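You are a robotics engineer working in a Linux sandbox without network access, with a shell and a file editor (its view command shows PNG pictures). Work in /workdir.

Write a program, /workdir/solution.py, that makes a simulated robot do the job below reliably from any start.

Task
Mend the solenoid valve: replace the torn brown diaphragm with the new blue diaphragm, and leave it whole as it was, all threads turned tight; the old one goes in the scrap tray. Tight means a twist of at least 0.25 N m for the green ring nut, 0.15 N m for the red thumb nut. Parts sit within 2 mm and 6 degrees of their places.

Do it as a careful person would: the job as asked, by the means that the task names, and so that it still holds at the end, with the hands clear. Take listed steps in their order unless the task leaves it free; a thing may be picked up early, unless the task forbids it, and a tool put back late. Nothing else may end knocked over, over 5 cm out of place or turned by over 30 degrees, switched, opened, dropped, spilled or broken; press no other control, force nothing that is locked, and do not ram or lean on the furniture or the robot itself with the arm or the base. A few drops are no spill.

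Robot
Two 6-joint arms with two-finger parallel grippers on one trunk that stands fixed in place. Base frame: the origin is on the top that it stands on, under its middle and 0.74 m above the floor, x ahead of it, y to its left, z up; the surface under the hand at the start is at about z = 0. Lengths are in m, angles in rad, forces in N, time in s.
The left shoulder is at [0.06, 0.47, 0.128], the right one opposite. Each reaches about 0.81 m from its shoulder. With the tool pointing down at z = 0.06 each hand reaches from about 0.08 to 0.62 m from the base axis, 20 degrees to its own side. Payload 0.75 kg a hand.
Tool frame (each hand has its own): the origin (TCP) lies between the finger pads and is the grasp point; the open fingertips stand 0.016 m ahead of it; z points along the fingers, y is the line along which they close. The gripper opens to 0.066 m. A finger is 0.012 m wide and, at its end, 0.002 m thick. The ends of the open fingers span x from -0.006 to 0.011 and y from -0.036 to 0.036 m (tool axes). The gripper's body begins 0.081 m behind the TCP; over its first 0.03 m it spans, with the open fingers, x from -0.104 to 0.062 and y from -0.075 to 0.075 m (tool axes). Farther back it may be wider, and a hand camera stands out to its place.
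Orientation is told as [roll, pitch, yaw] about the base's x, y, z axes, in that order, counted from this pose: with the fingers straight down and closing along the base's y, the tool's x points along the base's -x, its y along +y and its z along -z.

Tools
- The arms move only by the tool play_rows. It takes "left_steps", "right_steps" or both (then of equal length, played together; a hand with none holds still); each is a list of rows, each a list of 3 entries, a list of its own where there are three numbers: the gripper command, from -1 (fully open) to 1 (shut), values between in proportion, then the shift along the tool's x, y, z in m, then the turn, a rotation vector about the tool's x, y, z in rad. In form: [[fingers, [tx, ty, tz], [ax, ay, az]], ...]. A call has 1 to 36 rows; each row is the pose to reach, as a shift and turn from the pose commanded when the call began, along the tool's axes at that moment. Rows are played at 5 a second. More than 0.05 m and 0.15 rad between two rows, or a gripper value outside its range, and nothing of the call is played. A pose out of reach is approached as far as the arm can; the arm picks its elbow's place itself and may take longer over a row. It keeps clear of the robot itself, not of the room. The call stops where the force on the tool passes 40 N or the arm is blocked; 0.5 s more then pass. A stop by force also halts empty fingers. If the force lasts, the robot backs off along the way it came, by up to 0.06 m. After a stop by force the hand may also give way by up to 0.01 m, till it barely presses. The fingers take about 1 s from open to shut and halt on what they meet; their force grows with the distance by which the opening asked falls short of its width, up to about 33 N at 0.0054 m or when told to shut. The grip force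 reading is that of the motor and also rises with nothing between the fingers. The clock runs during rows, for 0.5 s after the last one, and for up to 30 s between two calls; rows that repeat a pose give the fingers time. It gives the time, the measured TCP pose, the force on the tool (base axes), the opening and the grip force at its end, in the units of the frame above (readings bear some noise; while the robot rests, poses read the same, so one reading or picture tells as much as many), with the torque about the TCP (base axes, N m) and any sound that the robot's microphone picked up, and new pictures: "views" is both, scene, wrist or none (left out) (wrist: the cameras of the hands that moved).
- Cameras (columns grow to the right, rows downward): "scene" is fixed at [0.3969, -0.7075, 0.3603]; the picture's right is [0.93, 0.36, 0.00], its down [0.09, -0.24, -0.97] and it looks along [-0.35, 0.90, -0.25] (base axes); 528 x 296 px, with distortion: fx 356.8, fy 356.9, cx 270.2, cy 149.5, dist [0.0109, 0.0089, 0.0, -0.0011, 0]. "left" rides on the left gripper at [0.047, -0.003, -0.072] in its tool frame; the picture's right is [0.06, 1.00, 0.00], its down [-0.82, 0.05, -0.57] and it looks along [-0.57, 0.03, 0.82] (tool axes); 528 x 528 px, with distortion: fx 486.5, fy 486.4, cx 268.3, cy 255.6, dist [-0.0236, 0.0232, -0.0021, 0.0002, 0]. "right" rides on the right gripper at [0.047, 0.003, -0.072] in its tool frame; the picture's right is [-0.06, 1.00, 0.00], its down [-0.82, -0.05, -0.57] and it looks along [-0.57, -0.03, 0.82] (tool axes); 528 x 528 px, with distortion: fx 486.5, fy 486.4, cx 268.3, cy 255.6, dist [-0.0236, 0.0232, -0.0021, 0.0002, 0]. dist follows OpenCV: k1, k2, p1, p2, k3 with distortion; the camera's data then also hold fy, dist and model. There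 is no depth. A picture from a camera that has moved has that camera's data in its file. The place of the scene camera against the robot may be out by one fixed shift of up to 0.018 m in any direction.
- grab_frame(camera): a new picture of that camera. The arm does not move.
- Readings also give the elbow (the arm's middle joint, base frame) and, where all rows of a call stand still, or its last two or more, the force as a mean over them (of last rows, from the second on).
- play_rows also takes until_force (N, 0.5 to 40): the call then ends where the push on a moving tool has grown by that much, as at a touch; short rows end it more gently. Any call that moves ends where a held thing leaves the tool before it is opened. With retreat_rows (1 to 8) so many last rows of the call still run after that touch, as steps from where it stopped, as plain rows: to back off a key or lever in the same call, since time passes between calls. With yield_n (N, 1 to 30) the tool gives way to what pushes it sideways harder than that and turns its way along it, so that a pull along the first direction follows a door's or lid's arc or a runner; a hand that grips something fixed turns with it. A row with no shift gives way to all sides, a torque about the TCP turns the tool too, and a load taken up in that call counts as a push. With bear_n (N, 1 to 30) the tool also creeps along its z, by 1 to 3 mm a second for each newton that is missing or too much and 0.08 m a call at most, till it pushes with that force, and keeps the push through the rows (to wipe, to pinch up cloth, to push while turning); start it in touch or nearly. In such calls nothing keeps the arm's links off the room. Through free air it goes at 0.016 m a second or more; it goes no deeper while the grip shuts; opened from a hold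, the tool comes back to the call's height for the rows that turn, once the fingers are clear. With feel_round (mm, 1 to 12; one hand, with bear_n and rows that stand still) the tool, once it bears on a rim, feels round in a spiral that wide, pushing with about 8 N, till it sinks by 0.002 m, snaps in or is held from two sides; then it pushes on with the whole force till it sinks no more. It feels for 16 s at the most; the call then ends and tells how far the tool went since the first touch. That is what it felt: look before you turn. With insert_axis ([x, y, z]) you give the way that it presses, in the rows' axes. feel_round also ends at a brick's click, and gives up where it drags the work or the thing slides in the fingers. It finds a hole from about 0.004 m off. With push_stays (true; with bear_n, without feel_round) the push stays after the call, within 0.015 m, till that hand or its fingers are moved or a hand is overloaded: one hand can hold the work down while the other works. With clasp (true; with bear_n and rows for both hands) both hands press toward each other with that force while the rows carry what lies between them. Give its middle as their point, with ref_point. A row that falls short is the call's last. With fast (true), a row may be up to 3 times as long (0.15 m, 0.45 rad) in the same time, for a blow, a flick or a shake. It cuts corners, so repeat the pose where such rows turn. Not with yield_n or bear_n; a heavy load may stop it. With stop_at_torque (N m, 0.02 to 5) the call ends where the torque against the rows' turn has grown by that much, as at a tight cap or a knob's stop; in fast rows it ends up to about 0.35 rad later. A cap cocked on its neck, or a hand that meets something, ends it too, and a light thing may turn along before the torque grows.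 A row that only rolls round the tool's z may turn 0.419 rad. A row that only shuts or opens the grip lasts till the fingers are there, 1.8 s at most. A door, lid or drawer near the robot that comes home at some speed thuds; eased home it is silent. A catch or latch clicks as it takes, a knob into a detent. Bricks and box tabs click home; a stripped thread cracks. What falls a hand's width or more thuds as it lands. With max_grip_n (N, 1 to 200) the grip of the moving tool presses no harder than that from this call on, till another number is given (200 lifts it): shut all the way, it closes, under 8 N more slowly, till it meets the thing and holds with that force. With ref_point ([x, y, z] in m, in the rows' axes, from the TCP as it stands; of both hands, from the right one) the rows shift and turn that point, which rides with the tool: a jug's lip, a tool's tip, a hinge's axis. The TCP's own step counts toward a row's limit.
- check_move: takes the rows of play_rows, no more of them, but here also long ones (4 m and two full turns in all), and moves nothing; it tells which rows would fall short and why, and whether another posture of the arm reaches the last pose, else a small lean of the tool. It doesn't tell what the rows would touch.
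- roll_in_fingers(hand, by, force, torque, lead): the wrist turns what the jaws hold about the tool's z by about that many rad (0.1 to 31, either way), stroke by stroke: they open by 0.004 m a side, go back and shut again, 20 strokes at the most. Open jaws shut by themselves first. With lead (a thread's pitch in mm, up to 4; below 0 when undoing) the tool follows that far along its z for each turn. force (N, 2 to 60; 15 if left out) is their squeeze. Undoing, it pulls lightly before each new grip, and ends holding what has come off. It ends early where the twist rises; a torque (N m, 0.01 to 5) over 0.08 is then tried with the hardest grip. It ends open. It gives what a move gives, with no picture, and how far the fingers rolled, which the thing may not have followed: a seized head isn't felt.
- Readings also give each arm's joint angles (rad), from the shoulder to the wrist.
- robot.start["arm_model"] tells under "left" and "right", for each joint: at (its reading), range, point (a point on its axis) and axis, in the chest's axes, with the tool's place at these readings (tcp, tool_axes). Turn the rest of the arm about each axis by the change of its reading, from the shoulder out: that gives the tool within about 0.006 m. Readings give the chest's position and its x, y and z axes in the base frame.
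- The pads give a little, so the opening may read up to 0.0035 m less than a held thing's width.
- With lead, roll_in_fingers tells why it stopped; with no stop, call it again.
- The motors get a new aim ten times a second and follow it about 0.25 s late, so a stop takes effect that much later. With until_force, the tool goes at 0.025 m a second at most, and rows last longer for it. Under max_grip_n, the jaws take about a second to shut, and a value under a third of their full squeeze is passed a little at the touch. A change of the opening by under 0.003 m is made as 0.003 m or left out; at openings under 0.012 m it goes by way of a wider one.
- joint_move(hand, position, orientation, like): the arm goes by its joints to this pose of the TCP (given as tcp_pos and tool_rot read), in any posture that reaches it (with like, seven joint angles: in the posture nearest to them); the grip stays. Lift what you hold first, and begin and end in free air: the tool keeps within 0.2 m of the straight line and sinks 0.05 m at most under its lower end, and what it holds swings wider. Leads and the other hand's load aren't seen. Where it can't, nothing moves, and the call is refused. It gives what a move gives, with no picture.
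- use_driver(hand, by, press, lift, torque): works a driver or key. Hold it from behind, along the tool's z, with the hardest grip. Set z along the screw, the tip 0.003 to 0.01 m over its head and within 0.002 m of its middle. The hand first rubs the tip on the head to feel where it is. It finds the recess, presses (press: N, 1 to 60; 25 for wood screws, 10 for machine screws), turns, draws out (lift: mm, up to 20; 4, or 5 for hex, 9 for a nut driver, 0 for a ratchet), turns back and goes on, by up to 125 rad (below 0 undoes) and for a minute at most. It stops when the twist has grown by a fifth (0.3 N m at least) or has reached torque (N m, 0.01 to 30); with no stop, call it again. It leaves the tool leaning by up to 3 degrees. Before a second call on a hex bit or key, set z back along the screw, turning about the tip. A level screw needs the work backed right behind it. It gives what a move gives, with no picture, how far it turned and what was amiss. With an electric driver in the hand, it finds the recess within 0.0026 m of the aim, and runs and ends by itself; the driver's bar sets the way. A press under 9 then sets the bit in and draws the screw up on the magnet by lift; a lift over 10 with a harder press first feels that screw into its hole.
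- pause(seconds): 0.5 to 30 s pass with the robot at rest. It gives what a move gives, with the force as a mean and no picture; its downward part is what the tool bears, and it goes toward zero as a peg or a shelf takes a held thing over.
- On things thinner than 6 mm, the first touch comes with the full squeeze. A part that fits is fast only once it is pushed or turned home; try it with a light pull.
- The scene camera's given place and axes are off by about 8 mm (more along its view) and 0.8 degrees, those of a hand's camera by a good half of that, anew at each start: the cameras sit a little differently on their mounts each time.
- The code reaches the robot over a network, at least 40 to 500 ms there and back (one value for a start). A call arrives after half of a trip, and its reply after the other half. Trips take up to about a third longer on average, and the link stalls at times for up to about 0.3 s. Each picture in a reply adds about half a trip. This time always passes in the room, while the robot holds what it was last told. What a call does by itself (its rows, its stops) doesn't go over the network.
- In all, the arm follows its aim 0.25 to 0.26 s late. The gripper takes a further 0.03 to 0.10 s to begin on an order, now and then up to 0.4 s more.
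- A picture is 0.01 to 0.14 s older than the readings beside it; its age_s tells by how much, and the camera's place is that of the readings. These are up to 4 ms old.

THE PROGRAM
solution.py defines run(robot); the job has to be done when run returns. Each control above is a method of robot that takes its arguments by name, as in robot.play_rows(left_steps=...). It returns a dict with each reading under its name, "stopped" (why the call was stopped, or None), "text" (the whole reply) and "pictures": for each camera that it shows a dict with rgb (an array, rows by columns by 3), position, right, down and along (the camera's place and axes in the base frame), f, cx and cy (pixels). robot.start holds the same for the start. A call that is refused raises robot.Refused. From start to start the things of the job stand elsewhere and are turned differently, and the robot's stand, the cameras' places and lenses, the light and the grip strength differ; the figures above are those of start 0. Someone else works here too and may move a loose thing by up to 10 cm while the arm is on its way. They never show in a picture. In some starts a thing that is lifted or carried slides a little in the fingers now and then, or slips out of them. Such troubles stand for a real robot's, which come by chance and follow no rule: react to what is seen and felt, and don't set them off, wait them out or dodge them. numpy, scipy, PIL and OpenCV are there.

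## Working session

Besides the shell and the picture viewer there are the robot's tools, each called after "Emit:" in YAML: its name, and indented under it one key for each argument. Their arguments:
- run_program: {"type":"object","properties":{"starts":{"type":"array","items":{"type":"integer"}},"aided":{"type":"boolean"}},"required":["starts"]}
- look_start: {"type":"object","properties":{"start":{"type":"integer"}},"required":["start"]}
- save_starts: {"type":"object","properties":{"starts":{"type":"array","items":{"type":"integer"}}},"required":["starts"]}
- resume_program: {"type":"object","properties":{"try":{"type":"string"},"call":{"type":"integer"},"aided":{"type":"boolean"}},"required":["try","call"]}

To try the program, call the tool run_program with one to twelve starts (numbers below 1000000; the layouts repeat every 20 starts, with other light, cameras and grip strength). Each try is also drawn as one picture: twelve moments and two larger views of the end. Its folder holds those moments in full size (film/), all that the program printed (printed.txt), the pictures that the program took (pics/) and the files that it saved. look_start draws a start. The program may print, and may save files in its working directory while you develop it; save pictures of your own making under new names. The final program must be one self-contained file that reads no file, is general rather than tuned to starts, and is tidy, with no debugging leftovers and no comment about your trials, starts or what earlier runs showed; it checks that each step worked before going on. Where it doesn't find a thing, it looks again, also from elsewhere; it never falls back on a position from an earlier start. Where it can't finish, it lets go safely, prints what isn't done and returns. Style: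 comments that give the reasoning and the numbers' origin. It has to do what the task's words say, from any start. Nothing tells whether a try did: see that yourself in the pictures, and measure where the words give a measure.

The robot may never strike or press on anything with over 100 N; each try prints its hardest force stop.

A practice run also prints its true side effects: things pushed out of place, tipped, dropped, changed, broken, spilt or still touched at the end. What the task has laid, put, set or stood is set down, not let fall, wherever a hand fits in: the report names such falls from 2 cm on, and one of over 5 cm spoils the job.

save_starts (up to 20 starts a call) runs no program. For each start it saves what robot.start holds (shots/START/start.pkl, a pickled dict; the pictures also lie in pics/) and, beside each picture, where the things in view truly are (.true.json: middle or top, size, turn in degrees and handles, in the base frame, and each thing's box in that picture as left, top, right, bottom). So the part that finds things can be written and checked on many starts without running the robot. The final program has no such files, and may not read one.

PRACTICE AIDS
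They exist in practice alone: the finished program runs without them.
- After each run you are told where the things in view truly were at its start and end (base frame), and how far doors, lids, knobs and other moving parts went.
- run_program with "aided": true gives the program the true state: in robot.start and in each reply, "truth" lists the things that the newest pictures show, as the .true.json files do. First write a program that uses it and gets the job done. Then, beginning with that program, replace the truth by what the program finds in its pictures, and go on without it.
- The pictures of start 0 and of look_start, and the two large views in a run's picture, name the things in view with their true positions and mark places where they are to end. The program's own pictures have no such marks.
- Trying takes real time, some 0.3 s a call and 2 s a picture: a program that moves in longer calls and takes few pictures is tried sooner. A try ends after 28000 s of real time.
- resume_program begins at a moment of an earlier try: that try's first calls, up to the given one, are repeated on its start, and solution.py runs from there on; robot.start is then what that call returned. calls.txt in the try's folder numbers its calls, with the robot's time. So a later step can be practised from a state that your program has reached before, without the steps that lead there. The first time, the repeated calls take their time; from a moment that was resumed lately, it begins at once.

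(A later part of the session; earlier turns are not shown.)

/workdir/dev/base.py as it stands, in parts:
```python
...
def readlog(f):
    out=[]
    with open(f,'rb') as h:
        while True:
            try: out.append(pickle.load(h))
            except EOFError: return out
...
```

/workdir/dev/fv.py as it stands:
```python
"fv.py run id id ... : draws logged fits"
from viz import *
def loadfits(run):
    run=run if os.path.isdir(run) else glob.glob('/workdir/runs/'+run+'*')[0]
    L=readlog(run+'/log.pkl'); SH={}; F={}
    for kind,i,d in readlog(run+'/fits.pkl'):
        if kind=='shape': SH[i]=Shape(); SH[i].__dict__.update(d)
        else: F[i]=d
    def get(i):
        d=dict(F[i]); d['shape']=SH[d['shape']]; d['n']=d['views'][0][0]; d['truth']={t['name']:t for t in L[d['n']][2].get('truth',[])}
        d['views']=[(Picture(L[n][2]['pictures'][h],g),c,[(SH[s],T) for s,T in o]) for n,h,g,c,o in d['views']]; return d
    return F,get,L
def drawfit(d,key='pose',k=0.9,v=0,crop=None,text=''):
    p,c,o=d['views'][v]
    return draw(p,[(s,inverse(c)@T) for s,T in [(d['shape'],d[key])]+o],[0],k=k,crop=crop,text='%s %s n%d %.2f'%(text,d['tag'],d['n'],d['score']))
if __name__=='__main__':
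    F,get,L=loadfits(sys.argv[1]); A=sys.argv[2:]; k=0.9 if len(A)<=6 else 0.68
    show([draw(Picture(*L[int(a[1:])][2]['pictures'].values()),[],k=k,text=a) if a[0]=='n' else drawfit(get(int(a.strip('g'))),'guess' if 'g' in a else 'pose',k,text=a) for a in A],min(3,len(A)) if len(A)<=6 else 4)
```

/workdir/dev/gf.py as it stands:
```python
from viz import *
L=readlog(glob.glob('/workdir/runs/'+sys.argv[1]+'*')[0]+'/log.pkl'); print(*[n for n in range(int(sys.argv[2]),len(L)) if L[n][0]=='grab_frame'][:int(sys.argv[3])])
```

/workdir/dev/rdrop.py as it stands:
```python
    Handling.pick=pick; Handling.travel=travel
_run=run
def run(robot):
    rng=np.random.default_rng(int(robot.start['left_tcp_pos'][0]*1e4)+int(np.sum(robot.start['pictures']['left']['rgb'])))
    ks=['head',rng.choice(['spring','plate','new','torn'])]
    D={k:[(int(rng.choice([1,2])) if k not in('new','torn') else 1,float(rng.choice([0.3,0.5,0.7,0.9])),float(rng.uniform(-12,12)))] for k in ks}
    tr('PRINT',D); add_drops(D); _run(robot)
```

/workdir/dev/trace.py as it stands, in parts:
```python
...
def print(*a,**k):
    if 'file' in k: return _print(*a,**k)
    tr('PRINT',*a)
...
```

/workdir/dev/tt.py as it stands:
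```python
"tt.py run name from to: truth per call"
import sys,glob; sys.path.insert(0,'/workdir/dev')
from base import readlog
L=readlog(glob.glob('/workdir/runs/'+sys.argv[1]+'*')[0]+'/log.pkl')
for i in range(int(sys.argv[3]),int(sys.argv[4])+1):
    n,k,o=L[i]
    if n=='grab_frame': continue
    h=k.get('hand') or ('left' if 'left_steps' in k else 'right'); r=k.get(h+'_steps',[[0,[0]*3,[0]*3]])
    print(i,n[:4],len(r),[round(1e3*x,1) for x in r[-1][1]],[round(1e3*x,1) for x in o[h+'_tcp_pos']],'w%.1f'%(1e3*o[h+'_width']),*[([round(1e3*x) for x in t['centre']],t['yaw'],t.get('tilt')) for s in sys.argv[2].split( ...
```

```bash
cd /workdir && cat dev/rdrop.py | head -3; N=24 W=130 ./sm 062
```

```text
    Handling.pick=pick; Handling.travel=travel
_run=run
def run(robot):
## 062_start165
PRINT {'head': [(2, 0.5, -6.876285707387748)], np.str_('spring'): [(1, 0.3, 7.292046060495558)]}
PRINT drop spring
PRINT Trouble: the spring slipped out of the fingers
155  measure spring False #57 0.23/79 301.7 146.6 74.2 yaw -91 lean 13.4 
159  found spring 166.1 316.8 9.0 yaw -12 lean 90.0 TRUE 174 315 foot 0 yaw -102 tilt 90
181  found spring 78.6 229.6 9.0 yaw 78 lean 90.0 TRUE 79 238 foot 0 yaw 169 tilt 90
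203  found spring 80.3 228.7 9.0 yaw 78 lean 90.0 TRUE 81 236 foot 0 yaw -11 tilt 90
225  found spring 78.9 228.0 9.0 yaw 78 lean 90.0 TRUE 80 236 foot 0 yaw 170 tilt 90
PRINT Trouble: the spring does not stay standing
250  found spring 78.9 227.2 9.0 yaw 77 lean 90.0 TRUE 80 234 foot 0 yaw -11 tilt 90
272  found spring 80.6 227.8 9.0 yaw 78 lean 90.0 TRUE 81 235 foot 0 yaw 170 tilt 90
294  found spring 80.9 228.3 9.0 yaw 77 lean 90.0 TRUE 81 235 foot 0 yaw -11 tilt 90
316  found spring 81.3 228.4 9.0 yaw 79 lean 90.0 TRUE 81 235 foot 0 yaw 169 tilt 90
PRINT Trouble: the spring does not stay standing
341  found spring 81.3 228.7 9.0 yaw 78 lean 90.0 TRUE 81 236 foot 0 yaw -11 tilt 90
363  found spring 81.7 228.0 9.0 yaw 78 lean 90.0 TRUE 82 236 foot 0 yaw 170 tilt 90
385  found spring 80.8 229.1 9.0 yaw 78 lean 90.0 TRUE 81 237 foot 0 yaw -11 tilt 90
407  found spring 81.3 229.5 9.0 yaw 77 lean 90.0 TRUE 82 236 foot 0 yaw 169 tilt 90
PRINT Trouble: the spring does not stay standing
432  found spring 80.5 228.0 9.0 yaw 77 lean 90.0 TRUE 81 235 foot 0 yaw -11 tilt 90
454  found spring 80.4 228.0 9.0 yaw 77 lean 90.0 TRUE 81 235 foot 0 yaw 169 tilt 90
476  found spring 81.7 227.8 9.0 yaw 79 lean 90.0 TRUE 82 235 foot 0 yaw -10 tilt 90
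498  found spring 80.7 227.7 9.0 yaw 77 lean 90.0 TRUE 81 236 foot 0 yaw 169 tilt 90
PRINT Trouble: the spring does not stay standing
## 062_start166
PRINT {'head': [(2, 0.5, -4.330256069947662)], np.str_('spring'): [(2, 0.3, -6.945354977929148)]}
PRINT Trouble: the white backing plate does not sit right
PRINT drop spring
TEXT 380 ['heard: thud']
PRINT Trouble: the spring slipped out of the fingers
389  found spring 248.1 -41.1 9.0 yaw -117 lean 90.0 TRUE 244 -49 foot 0 yaw 152 tilt 90
416  found spring 268.5 -147.5 9.0 yaw 139 lean 90.0 TRUE 263 -142 foot -4 yaw -130 tilt 90
438  found spring 267.8 -145.0 9.0 yaw 140 lean 90.0 TRUE 261 -138 foot -4 yaw 50 tilt 90
460  found spring 268.9 -144.8 9.0 yaw 139 lean 90.0 TRUE 263 -138 foot -4 yaw -131 tilt 90
PRINT Trouble: the spring does not stay standing
485  found spring 268.2 -145.2 9.0 yaw 140 lean 90.0 TRUE 262 -139 foot -4 yaw 49 tilt 90
511  found spring 267.9 -144.4 9.0 yaw 140 lean 90.0 TRUE 262 -138 foot -4 yaw -130 tilt 90
533  found spring 268.0 -144.4 9.0 yaw 140 lean 90.0 TRUE 262 -138 foot -4 yaw 50 tilt 90
555  found spring 269.1 -141.8 9.0 yaw 140 lean 90.0 TRUE 264 -136 foot 0 yaw -130 tilt 90
PRINT Trouble: the spring does not stay standing
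580  found spring 269.1 -144.2 9.0 yaw 141 lean 90.0 TRUE 263 -138 foot 0 yaw 49 tilt 90
606  found spring 270.0 -144.7 9.0 yaw 140 lean 90.0 TRUE 264 -139 foot 0 yaw -130 tilt 90
628  found spring 267.6 -142.8 9.0 yaw 141 lean 90.0 TRUE 261 -137 foot 0 yaw 50 tilt 90
650  found spring 266.3 -143.4 9.0 yaw 140 lean 90.0 TRUE 260 -137 foot 0 yaw -130 tilt 90
PRINT Trouble: the spring does not stay standing
675  found spring 267.5 -144.2 9.0 yaw 139 lean 90.0 TRUE 262 -138 foot 0 yaw 49 tilt 90
701  found spring 269.5 -145.8 9.0 yaw 140 lean 90.0 TRUE 264 -139 foot 0 yaw -131 tilt 90
723  found spring 272.7 -139.8 9.0 yaw 141 lean 90.0 TRUE 267 -133 foot 0 yaw 49 tilt 90
745  found spring 271.9 -139.7 9.0 yaw 140 lean 90.0 TRUE 266 -133 foot 0 yaw -131 tilt 90
## 062_start167
PRINT {'head': [(1, 0.3, 6.726607616503411)], np.str_('torn'): [(1, 0.7, -11.511796873724744)]}
PRINT Trouble: something is in the way
PRINT Trouble: the ring nut does not come off
PRINT Trouble: the ring nut does not come off
PRINT Trouble: the ring nut does not come off
PRINT Trouble: the ring nut does not come off
PRINT Trouble: the ring nut does not come off
PRINT Not done: undo the ring nut; take out the valve head; take out the spring; take out the white backing plate; put the torn di
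END 1064 1644.5 cpu 62
## 062_start169
PRINT {'head': [(1, 0.5, 1.3403839945758929)], np.str_('spring'): [(1, 0.5, 11.36968672067319)]}
PRINT drop valve head
PRINT Trouble: the valve head slipped out of the fingers
132  measure valve head False #47 0.03/591 152.2 99.6 66.7 yaw 90 lean 7.7 TRUE 347 196 foot -22 yaw -130 tilt 109
148  found valve head 329.0 220.6 34.7 yaw -131 lean 110.3 TRUE 347 196 foot -22 yaw -130 tilt 109
PRINT Trouble: the fingers missed the thumb nut
173  found valve head 331.7 235.0 34.3 yaw -170 lean 110.2 TRUE 345 206 foot -22 yaw -143 tilt 109
STOPPED 190 stopped in row 14 (left hand): the held thing left the tool
PRINT Trouble: the valve head slipped out of the fingers
198  found valve head 352.2 196.1 -1.3 yaw 165 lean 0.9 TRUE 353 195 foot 0 yaw 165 tilt 0
PRINT drop spring
PRINT Trouble: the spring slipped out of the fingers
241  found spring 270.3 287.1 9.0 yaw 24 lean 90.0 TRUE 280 292 foot -3 yaw -71 tilt 90
270  found spring 316.5 232.1 0.0 yaw 46 lean 0.0 TRUE 317 232 foot 0 yaw 78 tilt 0
340  measure new blue diaphragm False #87 0.00/168 108.9 -155.8 0.4 yaw 0 lean 0.4 TRUE 152 -183 foot 0 yaw -115 tilt 0
PRINT Trouble: the new blue diaphragm had moved
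347  found new blue diaphragm 151.9 -181.4 0.1 yaw 0 lean 0.8 TRUE 152 -183 foot 0 yaw -115 tilt 0
PRINT The valve is mended.
END 644 1116.4 cpu 55
## 062_start170
PRINT {'head': [(2, 0.7, 11.285379422261776)], np.str_('torn'): [(1, 0.7, -6.37517739959216)]}
PRINT drop torn brown diaphragm
PRINT Trouble: the torn brown diaphragm slipped out of the fingers
206  found torn brown diaphragm 179.0 -32.6 17.0 yaw -155 lean 127.8 TRUE 188 -28 foot -21 yaw 80 tilt 128
228  found torn brown diaphragm 295.7 305.6 17.7 yaw -173 lean 126.9 TRUE 305 310 foot -21 yaw 85 tilt 127
252  found torn brown diaphragm 306.1 311.7 1.7 yaw 0 lean 1.0 TRUE 306 312 foot 0 yaw -15 tilt 0
PRINT drop valve head
TEXT 411 ['heard: thud']
PRINT Trouble: the valve head slipped out of the fingers
420  measure valve head False #119 0.04/704 298.9 46.3 69.8 yaw -93 lean 3.5 TRUE 196 59 foot -18 yaw -87 tilt 113
424  found valve head 228.8 55.5 36.5 yaw -80 lean 113.4 TRUE 196 59 foot -18 yaw -87 tilt 113
441  press False [ 0.9  0.  61.5] [1.2, -3.3, 7.9] TRUE 196 42 foot -2 yaw -154 tilt 11
449  found valve head 204.1 35.3 -1.0 yaw -153 lean 0.8 TRUE 204 35 foot 0 yaw -155 tilt 0
PRINT The valve is mended.
END 619 972.4 cpu 73
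## 062_start171
PRINT {'head': [(1, 0.3, -5.176139054697599)], np.str_('spring'): [(1, 0.7, 8.225941013410363)]}
PRINT drop valve head
TEXT 128 ['heard: thud']
PRINT Trouble: the valve head slipped out of the fingers
137  measure valve head False #50 0.04/716 152.6 -0.4 72.2 yaw -92 lean 5.4 TRUE 241 -47 foot -18 yaw 122 tilt 108
141  found valve head 211.3 -61.9 33.5 yaw 108 lean 108.1 TRUE 241 -47 foot -18 yaw 122 tilt 108
154  press False [ 0.6 -0.5 57.6] [4.0, -10.8, 10.7] TRUE 244 40 foot -4 yaw 26 tilt 22
162  found valve head 228.8 49.9 1.4 yaw 29 lean 6.5 TRUE 229 57 foot 0 yaw 25 tilt 0
191  measure spring False #61 0.10/49 148.3 0.8 73.3 yaw -90 lean 0.2 
PRINT Trouble: the spring had moved
198  measure spring False #64 0.54/63 146.5 1.3 66.6 yaw -90 lean 10.5 
PRINT Trouble: the spring is not to be found
PRINT Trouble: the spring is not to be found
PRINT Trouble: the spring is not to be found
PRINT Trouble: the spring is not to be found
PRINT Trouble: the spring is not to be found
PRINT Not done: take out the spring; take out the white backing plate; put the torn diaphragm in the scrap tray; fit the new blue 
END 453 781.3 cpu 82
## 062_start172
PRINT {'head': [(1, 0.5, 10.551609618543075)], np.str_('plate'): [(1, 0.7, 8.766052919642785)]}
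PRINT drop valve head
TEXT 128 ['heard: thud']
PRINT Trouble: the valve head slipped out of the fingers
139  found valve head 345.8 41.0 33.8 yaw -75 lean 106.8 TRUE 378 53 foot -17 yaw -74 tilt 106
155  press False [ 1.4 -0.7 58.7] [7.2, -7.6, 11.6] TRUE 347 94 foot -4 yaw -118 tilt 19
163  found valve head 334.3 106.6 1.1 yaw -119 lean 0.2 TRUE 334 107 foot 0 yaw -119 tilt 0
PRINT drop white backing plate
TEXT 216 ['heard: thud']
PRINT Trouble: the white backing plate slipped out of the fingers
225  found white backing plate 335.9 119.4 15.9 yaw 126 lean 122.2 TRUE 338 115 foot -11 yaw -175 tilt 121
247  found white backing plate 245.2 254.7 15.2 yaw 179 lean 122.3 TRUE 250 255 foot -11 yaw -112 tilt 121
271  found white backing plate 247.6 255.9 -2.1 yaw -0 lean 0.1 TRUE 247 258 foot 0 yaw 7 tilt 0
364  measure new blue diaphragm False #97 0.39/231 250.3 -0.9 58.6 yaw 0 lean 0.3 TRUE 250 0 foot 58 yaw -131 tilt 0
PRINT Trouble: the new blue diaphragm does not sit right
PRINT The valve is mended.
END 624 1252.3 cpu 60
## 062_start173
PRINT {'head': [(1, 0.3, 0.1040964486617888)], np.str_('spring'): [(1, 0.3, -3.0706089316586684)]}
PRINT drop valve head
TEXT 128 ['heard: thud']
PRINT Trouble: the valve head slipped out of the fingers
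137  measure valve head False #51 0.03/664 300.5 149.4 73.2 yaw -93 lean 6.9 TRUE 211 22 foot -13 yaw 37 tilt 112
141  found valve head 230.7 -4.5 37.1 yaw 38 lean 113.7 TRUE 211 22 foot -13 yaw 37 tilt 112
179  found valve head 140.4 164.8 43.4 yaw -153 lean 115.8 TRUE 160 139 foot -18 yaw -145 tilt 113
STOPPED 190 stopped in row 14 (left hand): the held thing left the tool
PRINT Trouble: the valve head slipped out of the fingers
198  found valve head 143.5 149.7 -0.5 yaw -100 lean 0.5 TRUE 143 150 foot 0 yaw -100 tilt 0
PRINT drop spring
PRINT Trouble: the spring slipped out of the fingers
245  measure spring False #67 0.34/68 299.9 149.5 65.5 yaw -90 lean 5.7 TRUE 263 219 foot 12 yaw 21 tilt 180
249  found spring 263.4 217.5 12.0 yaw -40 lean 0.0 TRUE 263 219 foot 12 yaw 21 tilt 180
PRINT The valve is mended.
END 591 1119.2 cpu 67
## 062_start174
PRINT {'head': [(1, 0.9, -10.544488561147203)], np.str_('new'): [(1, 0.9, -8.930127064889954)]}
PRINT drop valve head
TEXT 148 ['heard: thud']
PRINT Trouble: the valve head slipped out of the fingers
186  found valve head 201.8 -41.2 59.8 yaw 104 lean 137.2 TRUE 206 -66 foot -7 yaw 101 tilt 138
PRINT Trouble: something is in the way
TEXT 191 ["right hand out of reach, approached as far as the arm can: row 1 (row 1: the arm can't take that pose from this posture
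198  found valve head 203.0 -29.2 60.0 yaw 94 lean 136.7 TRUE 207 -54 foot -7 yaw 101 tilt 138
PRINT Trouble: the fingers missed the thumb nut
224  found valve head 244.8 -29.1 39.0 yaw 80 lean 113.4 TRUE 212 -31 foot -18 yaw 84 tilt 114
237  press False [ 0.7  0.4 59.2] [1.7, 6.3, 12.3] TRUE 175 -11 foot -2 yaw -28 tilt 8
245  found valve head 170.3 -18.5 -0.8 yaw -29 lean 1.0 TRUE 170 -18 foot 0 yaw -29 tilt 0
PRINT drop new blue diaphragm
PRINT Trouble: the new blue diaphragm slipped out of the fingers
375  measure new blue diaphragm False #100 0.52/226 304.7 46.7 75.2 yaw -89 lean 14.8 TRUE 311 44 foot 40 yaw -152 tilt 115
PRINT Trouble: the new blue diaphragm is not to be found
PRINT Trouble: the new blue diaphragm is not to be found
PRINT Trouble: the new blue diaphragm is not to be found
TEXT 582 ['right hand out of reach, approached as far as the arm can: row 16 (row 16: the arm is stretched; short by 0.003 m and 0
PRINT Trouble: out of reach
PRINT Trouble: the new blue diaphragm is not to be found
PRINT Not done: fit the new blue diaphragm; fit the white backing plate; fit the spring; fit the valve head; tighten the ring nut;
END 644 1206.0 cpu 124
## 062_start175
PRINT {'head': [(2, 0.3, -9.543723271947954)], np.str_('torn'): [(1, 0.7, -8.131558273268327)]}
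PRINT drop torn brown diaphragm
PRINT Trouble: the torn brown diaphragm slipped out of the fingers
223  found torn brown diaphragm 113.7 166.9 17.5 yaw -172 lean 127.3 TRUE 124 168 foot -21 yaw -49 tilt 127
PRINT Trouble: something is in the way
TEXT 228 ["left hand out of reach, approached as far as the arm can: row 1 (row 1: the arm can't take that pose from this posture;
237  found torn brown diaphragm 116.6 167.6 16.6 yaw 35 lean 18.4 TRUE 124 167 foot -21 yaw -48 tilt 128
PRINT Trouble: something is in the way
PRINT Trouble: the torn brown diaphragm slipped out of the fingers
256  found torn brown diaphragm 332.6 171.6 -0.3 yaw 16 lean 0.3 TRUE 334 172 foot 0 yaw 39 tilt 0
273  measure scrap tray False #72 0.26/78 137.7 250.7 -5.6 yaw 74 lean 0.4 TRUE 140 269 foot 0 yaw 74 tilt 0
PRINT Trouble: the scrap tray is not to be found
332  found scrap tray 136.3 265.2 -7.9 yaw -106 lean 0.3 TRUE 140 269 foot 0 yaw 74 tilt 0
PRINT drop valve head
TEXT 520 ['heard: thud']
PRINT Trouble: the valve head slipped out of the fingers
533  found valve head 288.2 -23.1 35.8 yaw -165 lean 112.0 TRUE 287 9 foot -13 yaw -175 tilt 111
555  press False [ 0.3  1.6 34.6] [1.5, 4.2, 7.5] TRUE 237 -51 foot -4 yaw 133 tilt 59
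563  found valve head 213.5 -63.3 33.5 yaw 130 lean 108.7 TRUE 242 -47 foot -18 yaw 128 tilt 109
STOPPED 576 stopped in row 3 (right hand): the held thing left the tool
PRINT Trouble: stopped in row 3 (right hand): the held thing left the tool
STOPPED 578 stopped in row 3 (right hand): the held thing left the tool
PRINT Trouble: the valve head slipped out of the fingers
586  found valve head 251.5 -37.4 -0.1 yaw 107 lean 1.0 TRUE 251 -38 foot 0 yaw 106 tilt 0
```

```bash
cd /workdir && head -75 runs/062_start167/trace.txt | cut -c1-170
```

```text
PRINT {'head': [(1, 0.3, 6.726607616503411)], np.str_('torn'): [(1, 0.7, -11.511796873724744)]}
25   cal left  #1 0.97/326 [-0.4 -0.2 -1.6] [-4.5 -0.9 -0.1] valve [213.8 -38.2]
25   cal left  #2 0.95/545 [ 2.1 -4.9  3.7] [ 0.1 -0.2 -0.4] valve [212.1 -44.9]
25   cal right  #3 0.94/559 [  2.4 -46.5  -1.8] [-4.1  0.6 -1.3] valve [199.5 -49.5]
25   cal right  #4 0.96/625 [-0.   1.9 -3.8] [0.  0.1 0.3] valve [199.  -53.4]
25   cal right  #5 0.86/455 [ 1.2 -0.7  0.4] [-0.4 -0.1 -0. ] valve [198.9 -54.2]
25 == undo_ring t 40.9 right cpu 23
28   cal right  #6 0.88/343 [-0.6 -1.8  0.3] [-0.   0.3 -0.5] valve [198.9 -54.2]
30   cal right  #7 0.97/299 [-0.3 -0.1  0.2] [-0.2  0.1  0.3] valve [199.2 -54.4]
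32   cal right  #8 0.97/259 [-0.2 -0.5  0. ] [0.  0.  0.1] valve [199.1 -54.3]
32  measure green ring nut True #9 0.71/242 199.9 -50.3 57.0 yaw -90 lean 1.5 TRUE 200 -50 foot 56 yaw -90 tilt 0
36  settle [-0.2  0.4 -0.8]
42   cal right  #10 0.85/136 [-0.1 -0.5  0.4] [ 0.1 -0.1  0.5] valve [198.8 -53.7]
42  measure green ring nut True #11 0.55/130 200.0 -50.2 57.9 yaw -90 lean 0.3 TRUE 200 -50 foot 57 yaw 13 tilt 0
42  measure valve head True #12 0.63/149 199.7 -50.3 60.9 yaw -90 lean 0.0 TRUE 200 -50 foot 61 yaw -90 tilt 0
52   cal right  #13 0.96/143 [-0.1  0.  -0.4] [-0.  0. -0.] valve [198.8 -53.7]
52  measure green ring nut True #14 0.57/89 199.9 -50.1 58.5 yaw -90 lean 0.1 TRUE 200 -50 foot 58 yaw 116 tilt 0
52  measure valve head True #15 0.70/183 199.6 -50.4 61.0 yaw -90 lean 0.1 TRUE 200 -50 foot 61 yaw -90 tilt 0
60   cal right  #16 0.88/170 [ 0.1 -0.1  0.2] [ 0.   0.  -0.1] valve [198.8 -53.7]
60  measure green ring nut True #17 0.53/88 199.9 -50.1 58.5 yaw -90 lean 0.0 TRUE 200 -50 foot 59 yaw -141 tilt 0
60  measure valve head True #18 0.67/156 199.5 -50.6 61.0 yaw -90 lean 0.3 TRUE 200 -50 foot 61 yaw -90 tilt 0
70   cal right  #19 0.91/162 [ 0.   0.1 -0. ] [0.  0.  0.1] valve [198.8 -53.7]
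70  measure green ring nut True #20 0.54/96 199.8 -50.0 59.2 yaw -90 lean 0.0 TRUE 200 -50 foot 59 yaw -38 tilt 0
70  measure valve head True #21 0.68/178 199.5 -50.6 61.0 yaw -90 lean 0.3 TRUE 200 -50 foot 61 yaw -90 tilt 0
77   cal right  #22 0.91/161 [-0.1 -0.2  0. ] [-0.   0.  -0.1] valve [198.7 -53.7]
77  measure green ring nut True #23 0.59/90 199.9 -50.2 60.2 yaw -90 lean 0.2 TRUE 200 -50 foot 60 yaw 65 tilt 0
77  measure valve head True #24 0.64/173 199.4 -50.6 61.1 yaw -90 lean 0.3 TRUE 200 -50 foot 61 yaw -90 tilt 0
84   cal right  #25 0.88/160 [ 0.   0.1 -0.1] [ 0.  -0.   0.1] valve [198.7 -53.6]
84  measure green ring nut True #26 0.59/90 200.0 -49.9 60.8 yaw -90 lean 0.0 TRUE 200 -50 foot 61 yaw 168 tilt 0
84  measure valve head True #27 0.68/174 199.4 -50.6 61.0 yaw -90 lean 0.4 TRUE 200 -50 foot 61 yaw -90 tilt 0
89   cal right  #28 0.87/164 [0.1 0.1 0.1] [ 0. -0.  0.] valve [198.7 -53.6]
89  measure green ring nut True #29 0.60/101 199.7 -50.1 62.2 yaw -90 lean 0.1 TRUE 200 -50 foot 62 yaw -90 tilt 0
89  measure valve head True #30 0.69/176 199.3 -50.6 61.0 yaw -90 lean 0.4 TRUE 200 -50 foot 61 yaw -90 tilt 0
94   cal right  #31 0.87/161 [-0.4  0.1  0. ] [-0.  0. -0.] valve [198.7 -53.6]
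94  measure green ring nut True #32 0.60/96 199.8 -50.1 62.3 yaw -90 lean 0.2 TRUE 200 -50 foot 63 yaw 13 tilt 0
94  measure valve head True #33 0.71/179 199.3 -50.5 61.0 yaw -90 lean 0.5 TRUE 200 -50 foot 61 yaw -90 tilt 0
100   cal right  #34 0.88/174 [ 0.2 -0.  -0.1] [ 0.  -0.   0.1] valve [198.7 -53.6]
100  measure green ring nut True #35 0.60/93 199.9 -50.2 63.5 yaw -90 lean 0.2 TRUE 200 -50 foot 64 yaw 115 tilt 0
100  measure valve head True #36 0.70/182 199.3 -50.6 61.0 yaw -90 lean 0.4 TRUE 200 -50 foot 61 yaw -90 tilt 0
107   cal right  #37 0.94/154 [0.1 0.1 0.1] [0. 0. 0.] valve [198.7 -53.7]
107  measure green ring nut True #38 0.60/90 199.7 -50.2 64.2 yaw -90 lean 0.1 TRUE 200 -50 foot 65 yaw -142 tilt 0
107  measure valve head True #39 0.70/191 199.3 -50.6 61.1 yaw -90 lean 0.4 TRUE 200 -50 foot 61 yaw -90 tilt 0
114   cal right  #40 0.90/166 [0.2 0.  0. ] [-0. -0. -0.] valve [198.8 -53.7]
114  measure green ring nut True #41 0.54/90 199.8 -49.9 64.7 yaw -90 lean 0.2 TRUE 200 -50 foot 65 yaw -38 tilt 0
114  measure valve head True #42 0.72/187 199.3 -50.6 61.1 yaw -90 lean 0.4 TRUE 200 -50 foot 61 yaw -90 tilt 0
123   cal right  #43 0.95/158 [-0. -0. -0.] [-0. -0.  0.] valve [198.8 -53.7]
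123  measure green ring nut True #44 0.45/86 200.2 -49.7 59.8 yaw -90 lean 0.1 TRUE 200 -49 foot 56 yaw 67 tilt 0
123  measure valve head True #45 0.70/210 199.3 -50.2 61.0 yaw -89 lean 0.4 TRUE 200 -50 foot 61 yaw -88 tilt 0
PRINT Trouble: something is in the way
126 == undo_ring t 220.0 right cpu 27
129   cal right  #46 0.90/326 [-1.7 -0.4  0. ] [-0.1  0.5 -0.3] valve [198.9 -53.7]
131   cal right  #47 0.99/290 [ 0.6 -0.  -0.3] [-0.1 -0.   0.1] valve [199.  -53.8]
133   cal right  #48 0.97/259 [-0.3 -0.7  0. ] [-0.1  0.   0.1] valve [199.  -53.8]
133  measure green ring nut True #49 0.72/177 200.6 -49.5 57.2 yaw -90 lean 0.2 TRUE 200 -49 foot 56 yaw 67 tilt 0
142  settle [ 0.3  0.2 -1. ]
151   cal right  #50 0.86/162 [-0.1 -0.3 -0.1] [ 0.  -0.   0.3] valve [198.9 -53.8]
151  measure green ring nut True #51 0.56/84 199.8 -49.4 56.6 yaw -90 lean 0.0 TRUE 200 -49 foot 56 yaw 170 tilt 0
151  measure valve head True #52 0.66/179 199.4 -50.3 61.0 yaw -89 lean 0.4 TRUE 200 -50 foot 61 yaw -88 tilt 0
158   cal right  #53 0.88/156 [-0.1  0.   0.3] [0.  0.  0.2] valve [198.9 -53.8]
158  measure green ring nut True #54 0.57/89 200.0 -49.3 56.3 yaw -90 lean 0.2 TRUE 200 -49 foot 56 yaw -88 tilt 0
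158  measure valve head True #55 0.68/177 199.5 -50.3 61.1 yaw -88 lean 0.4 TRUE 200 -50 foot 61 yaw -88 tilt 0
165   cal right  #56 0.86/156 [-0.1 -0.2  0.1] [ 0.  -0.   0.1] valve [198.8 -53.8]
165  measure green ring nut True #57 0.54/101 199.7 -49.6 56.9 yaw -90 lean 0.2 TRUE 200 -49 foot 56 yaw 14 tilt 0
165  measure valve head True #58 0.63/169 199.4 -50.3 61.0 yaw -89 lean 0.5 TRUE 200 -50 foot 61 yaw -88 tilt 0
170   cal right  #59 0.93/155 [-0.   0.1 -0.2] [ 0.  -0.  -0.1] valve [198.8 -53.8]
170  measure green ring nut True #60 0.59/88 200.1 -49.4 56.8 yaw -90 lean 0.1 TRUE 200 -49 foot 56 yaw 117 tilt 0
170  measure valve head True #61 0.69/166 199.3 -50.3 61.0 yaw -89 lean 0.5 TRUE 200 -50 foot 61 yaw -88 tilt 0
177   cal right  #62 0.88/136 [ 0.1 -0.2 -0. ] [-0.  0.  0.] valve [198.7 -53.7]
177  measure green ring nut True #63 0.59/85 200.2 -49.6 56.1 yaw -90 lean 0.2 TRUE 201 -49 foot 56 yaw -140 tilt 0
177  measure valve head True #64 0.71/170 199.4 -50.5 61.0 yaw -89 lean 0.5 TRUE 200 -50 foot 61 yaw -88 tilt 0
187   cal right  #65 0.88/152 [0.3 0.3 0.3] [ 0.  -0.1  0.1] valve [198.8 -53.6]
187  measure green ring nut True #66 0.59/91 199.9 -49.6 56.6 yaw -90 lean 0.2 TRUE 200 -49 foot 56 yaw -37 tilt 0
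187  measure valve head True #67 0.65/165 199.5 -50.5 61.0 yaw -88 lean 0.5 TRUE 200 -50 foot 61 yaw -88 tilt 0
197   cal right  #68 0.94/140 [-0.4  0.  -0.3] [-0.   0.1 -0.1] valve [198.9 -53.6]
197  measure green ring nut True #69 0.64/84 200.3 -49.7 56.6 yaw -90 lean 0.1 TRUE 200 -49 foot 56 yaw 66 tilt 0
```

```bash
cd /workdir/dev && python3 - <<'E'
from viz import *
L=readlog('/workdir/runs/062_start167/log.pkl')
for i in range(100,126):
    n,k,o=L[i]
    if n=='grab_frame': continue
    r=k['right_steps']; t=[t for t in o['truth'] if 'green ring' in t['name'] and 'centre' in t][0]
    print(i,len(r),r[-1][0],np.round(1e3*np.array(r[-1][1]),1),np.round(r[-1][2],2),np.round(1e3*np.array(o['right_tcp_pos']),1),'w%.1f'%(1e3*o['right_width']),o['right_ft_force'],o['right_moment'][2],t['centre'],t['yaw'],t['tilt'])
print(L[122][2]['truth'])
E
python3 fv.py 062_start167 n114 n123 n133
```

```text
101 2 -1.0 [ 2.5 -2.1 -4.8] [-0.01 -0.01 -0.  ] [195.2 -48.3  86.2] w66.0 [4.5, 13.2, 1.1] 0.0 [0.2, -0.05, 0.073] 115.0 0
102 2 -1.0 [-3.3  1.8 -2. ] [-0. -0. -0.] [195.4 -47.6  87.7] w66.0 [-3.4, -6.9, -4.9] -0.07 [0.2, -0.05, 0.073] 115.0 0
103 2 1.0 [ 0. -0.  0.] [-0. -0.  0.] [195.9 -47.7  88.2] w59.0 [2.6, 7.9, 1.8] -0.01 [0.2, -0.05, 0.073] 115.0 0
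104 6 1.0 [ 0. -0.  0.] [ 0.  -0.  -1.8] [194.7 -47.7  89.3] w59.0 [-4.8, -8.6, 0.4] -0.08 [0.2, -0.05, 0.074] -142.0 0
105 2 -1.0 [-0. -0.  0.] [-0. -0. -0.] [195.3 -47.5  89.4] w66.0 [-3.1, -8.4, -3.1] -0.05 [0.2, -0.05, 0.074] -142.0 0
106 5 -1.0 [-0. -0.  0.] [-0.  -0.   1.8] [196.6 -45.5  90.6] w66.0 [-0.3, -0.9, -0.9] -0.06 [0.2, -0.05, 0.074] -142.0 0
108 2 -1.0 [ 3.7 -2.8  2.6] [ 0. -0.  0.] [195.3 -49.   85.4] w66.0 [5.0, 13.5, 1.4] 0.0 [0.2, -0.05, 0.074] -142.0 0
109 2 -1.0 [-3.2  2.4 -4.2] [-0. -0. -0.] [196.5 -48.3  87.5] w66.0 [-1.8, -5.0, -6.2] 0.08 [0.2, -0.05, 0.074] -142.0 0
110 2 1.0 [ 0. -0. -0.] [ 0. -0.  0.] [196.  -47.9  87.6] w59.8 [-3.4, -8.0, -2.1] -0.06 [0.2, -0.05, 0.074] -141.0 0
111 6 1.0 [ 0. -0. -0.] [ 0.   0.  -1.8] [195.3 -47.6  88.3] w59.8 [-0.2, 1.4, -1.7] 0.0 [0.2, -0.05, 0.074] -39.0 0
112 2 -1.0 [ 0. -0. -0.] [-0.  0. -0.] [196.  -48.   88.1] w66.0 [-1.0, -2.9, -3.6] -0.05 [0.2, -0.05, 0.074] -38.0 0
113 5 -1.0 [ 0. -0. -0.] [0.  0.  1.8] [196.5 -47.3  88.4] w66.0 [0.7, 2.2, -2.5] 0.03 [0.2, -0.05, 0.074] -38.0 0
115 2 -1.0 [ 4.4 -2.4  2. ] [0.01 0.01 0.  ] [194.7 -51.6  82.9] w66.0 [5.1, 14.7, 0.1] 0.06 [0.2, -0.05, 0.074] -38.0 0
116 2 -1.0 [-5.   2.6  8.2] [0.01 0.02 0.  ] [196.7 -47.   86.1] w66.0 [-6.1, -14.3, -1.8] -0.01 [0.2, -0.05, 0.074] -38.0 0
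117 2 -1.0 [  2.5   0.6 -15.4] [-0.02 -0.02 -0.  ] [196.2 -47.9  86.9] w66.0 [5.2, 17.4, -2.4] 0.05 [0.2, -0.05, 0.074] -38.0 0
118 2 -1.0 [-1.2  1.7 -3.2] [-0.   -0.01 -0.  ] [196.  -48.3  87.9] w66.0 [0.1, 0.7, -8.4] -0.03 [0.2, -0.05, 0.074] -38.0 0
119 2 1.0 [ 0. -0.  0.] [ 0. -0.  0.] [196.2 -48.4  89. ] w59.0 [2.7, 5.5, -0.5] 0.0 [0.2, -0.05, 0.074] -39.0 0
120 6 1.0 [ 0. -0.  0.] [ 0.  -0.  -1.8] [196.2 -47.   92.6] w59.0 [1.4, 6.5, -4.0] 0.01 [0.201, -0.049, 0.078] 63.0 1
121 2 -1.0 [-0. -0.  0.] [-0. -0. -0.] [195.2 -46.9  93.1] w66.0 [1.6, 2.5, -3.8] -0.09 [0.2, -0.049, 0.065] 67.0 0
122 5 -1.0 [-0. -0.  0.] [ 0.  -0.   1.8] [196.7 -45.8  93.1] w66.0 [4.4, 11.5, -3.0] 0.01 [0.2, -0.049, 0.065] 67.0 0
124 2 -1.0 [ 0. -0.  0.] [ 0. -0.  0.] [196.7 -45.8  93.1] w66.0 [5.8, 10.8, -2.3] 0.02 [0.2, -0.049, 0.065] 67.0 0
125 10 -1.0 [  3.4   3.8 -60.4] [-0.    0.   -0.01] [194.  -47.5 148.9] w66.0 [-0.2, 0.8, -8.0] -0.06 [0.2, -0.049, 0.065] 67.0 0
[{'name': 'new blue diaphragm', 'centre': [0.246, 0.247, 0.013], 'size': [0.044, 0.044, 0.026], 'yaw': -46.0, 'tilt': 0, 'foot_top_z': [0.0, 0.026]}, {'name': 'grey valve bonnet', 'centre': [0.2, -0.05, 0.097], 'size': [0.052, 0.052, 0.071], 'yaw': -88.0, 'tilt': 0, 'foot_top_z': [0.061, 0.132]}, {'name': 'solenoid coil', 'centre': [0.2, -0.059, 0.11], 'size': [0.052, 0.031, 0.026], 'yaw': -88.0, 'tilt': 0, 'foot_top_z': [0.097, 0.124]}, {'name': 'green ring nut', 'centre': [0.2, -0.049, 0.065], 'size': [0.061, 0.061, 0.018], 'yaw': 67.0, 'tilt': 0, 'foot_top_z': [0.056, 0.074]}, {'name': 'red thumb nut', 'centre': [0.2, -0.05, 0.13], 'size': [0.025, 0.024, 0.013], 'yaw': -88.0, 'tilt': 0, 'foot_top_z': [0.123, 0.136]}, {'name': 'scrap tray', 'top': [0.274, -0.266, 0.004], 'size': [0.108, 0.098], 'yaw': -128.0}, {'name': 'scrap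 tray', 'centre': [0.274, -0.266, 0.018], 'size': [0.12, 0.11, 0.035], 'yaw': -128.0, 'tilt': 0, 'foot_top_z': [0.0, 0.035]}, {'name': 'leaflet', 'centre': [0.475, 0.085, 0.133], 'size': [0.42, 0.193, 0.265], 'yaw': -107.0, 'tilt': 0, 'foot_top_z': [0.0, 0.265]}, {'name': 'valve box', 'centre': [0.615, 0.45, 0.065], 'size': [0.17, 0.11, 0.13], 'yaw': -96.0, 'tilt': 0, 'foot_top_z': [0.0, 0.13]}]
```

View /workdir/tmp/a.png

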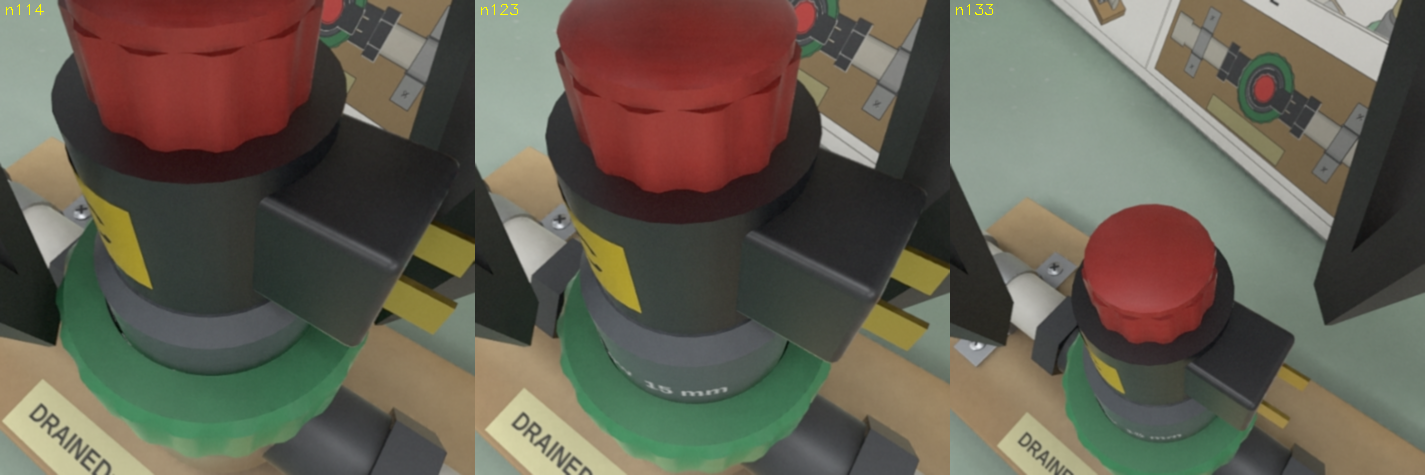

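```bash
cd /workdir && for r in 038_start108 039_start128 055_start144; do grep -B5 -m1 "slipped out" runs/$r/trace.txt | cut -c1-150; done; sed -n '/^141 /,/^198  measure/p' runs/062_start171/trace.txt | grep -v "  cal" | cut -c1-150; cd dev; python3 tt.py 062_start171 spring,bonnet 122 131; python3 gf.py 062_start171 130 14; python3 fv.py 062_start171 n135 n137 n162 n191 n196 n198
```

```text
412   cal left  #111 0.93/230 [ 0.6 -0.9  1.5] [ 0.1 -0.1 -0.2] valve [301.5  52.1]
412  measure valve head True #112 0.82/363 188.5 49.8 -0.3 yaw -89 lean 0.9 TRUE 189 51 foot 0 yaw -89 tilt 0
417  settle [-0.5  0.5 -0.4]
419 == insert t 618.3 left cpu 40
STOPPED 420 stopped in row 7 (left hand): the held thing left the tool; the commanded pose is now the measured one
PRINT Trouble: the valve head slipped out of the fingers
318   cal left  #100 0.97/184 [ 0.4 -1.1  1.4] [ 0.1 -0.1 -0.2] valve [301.3  51.5]
318  measure valve head True #101 0.85/297 188.4 49.1 -0.2 yaw -88 lean 0.7 TRUE 188 50 foot 0 yaw -88 tilt 0
323  settle [ 0.4  0.2 -0.1]
325 == insert t 497.2 left cpu 36
STOPPED 326 stopped in row 5 (left hand): the held thing left the tool; the commanded pose is now the measured one
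PRINT Trouble: the valve head slipped out of the fingers
120  measure valve head True #48 0.79/366 299.8 150.1 60.8 yaw -90 lean 0.5 TRUE 300 150 foot 61 yaw -90 tilt 0
125  settle [ 0.1 -0.2  0.2]
127 == set_down [405. 150.   0.] t 185.9 left cpu 28
STOPPED 128 stopped in row 7 (left hand): the held thing left the tool; the commanded pose is now the measured one
TEXT 128 ['heard: thud']
PRINT Trouble: the valve head slipped out of the fingers
141  found valve head 211.3 -61.9 33.5 yaw 108 lean 108.1 TRUE 241 -47 foot -18 yaw 122 tilt 108
141 == swing_up valve head t 234.4 left cpu 34
147  settle [-0.2 -0.6 -0.1]
154  press False [ 0.6 -0.5 57.6] [4.0, -10.8, 10.7] TRUE 244 40 foot -4 yaw 26 tilt 22
158 == find valve head t 275.1 left cpu 35
162  found valve head 228.8 49.9 1.4 yaw 29 lean 6.5 TRUE 229 57 foot 0 yaw 25 tilt 0
162 == pick valve head t 282.7 left cpu 39
165  measure valve head True #56 0.57/329 228.5 56.0 0.2 yaw 26 lean 1.6 TRUE 229 57 foot 0 yaw 25 tilt 0
176  settle [-0.3  0.2 -0.4]
178 == set_down [260.  25.   0.] t 311.1 left cpu 40
180  regard #57 0.52/313 [ 0.2 -0.3 58.3] [0.1 0.4] w 30.7 258.8 23.4 35.9 yaw -90 lean 1.3 TRUE 259 24 foot 34 yaw -91 tilt 1 True 0.53
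183  press True [ 0.1  0.6 -0.4] [2.9, -6.4, 9.2] TRUE 260 23 foot 0 yaw -91 tilt 0
188  measure valve head True #59 0.61/322 260.6 20.4 -0.3 yaw -90 lean 2.1 TRUE 260 23 foot 0 yaw -91 tilt 0
188 == park spring t 328.5 left cpu 41
188 == pick spring t 328.5 left cpu 41
191  measure spring False #61 0.10/49 148.3 0.8 73.3 yaw -90 lean 0.2 
PRINT Trouble: the spring had moved
194 == park spring t 338.1 left cpu 41
194 == find spring t 338.1 left cpu 41
198  measure spring False #64 0.54/63 146.5 1.3 66.6 yaw -90 lean 10.5 
122 play 3 [-0.7, -0.5, 6.0] [147.4, -5.1, 132.8] w56.0 ([150, 0, 97], -90.0, 0)
123 play 3 [0.0, -0.5, 5.5] [147.6, -5.9, 126.4] w56.0 ([150, 0, 97], -90.0, 0)
124 play 2 [0.5, -0.7, 4.1] [147.4, -5.4, 122.7] w56.0 ([150, 0, 97], -90.0, 0)
125 play 2 [0.0, 0.0, 0.0] [147.6, -5.0, 121.1] w30.7 ([151, 0, 96], -90.0, 0)
126 play 6 [-1.6, 0.2, -45.4] [147.3, -4.3, 139.5] w30.7 ([150, 1, 115], -90.0, 0)
127 play 6 [6.8, 35.3, -27.1] [180.3, 2.8, 172.7] w30.7 ([183, 5, 148], -90.0, 5)
128 play 2 [0.0, -0.0, 0.0] [180.8, 2.9, 173.0] w42.6 ([245, -51, 24], 126.0, 109)
129 play 2 [0.0, -0.0, 0.0] [180.6, 2.8, 173.0] w0.0 ([241, -47, 24], 122.0, 108)
130 play 4 [-1.9, -0.6, 14.2] [181.6, 2.1, 176.7] w0.0 ([241, -47, 24], 122.0, 108)
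131 play 2 [0.0, -0.0, 0.0] [181.6, 2.1, 176.5] w40.0 ([241, -47, 24], 122.0, 108)
135 137 139 141 160 162 165 180 188 191 196 198 200 202
```

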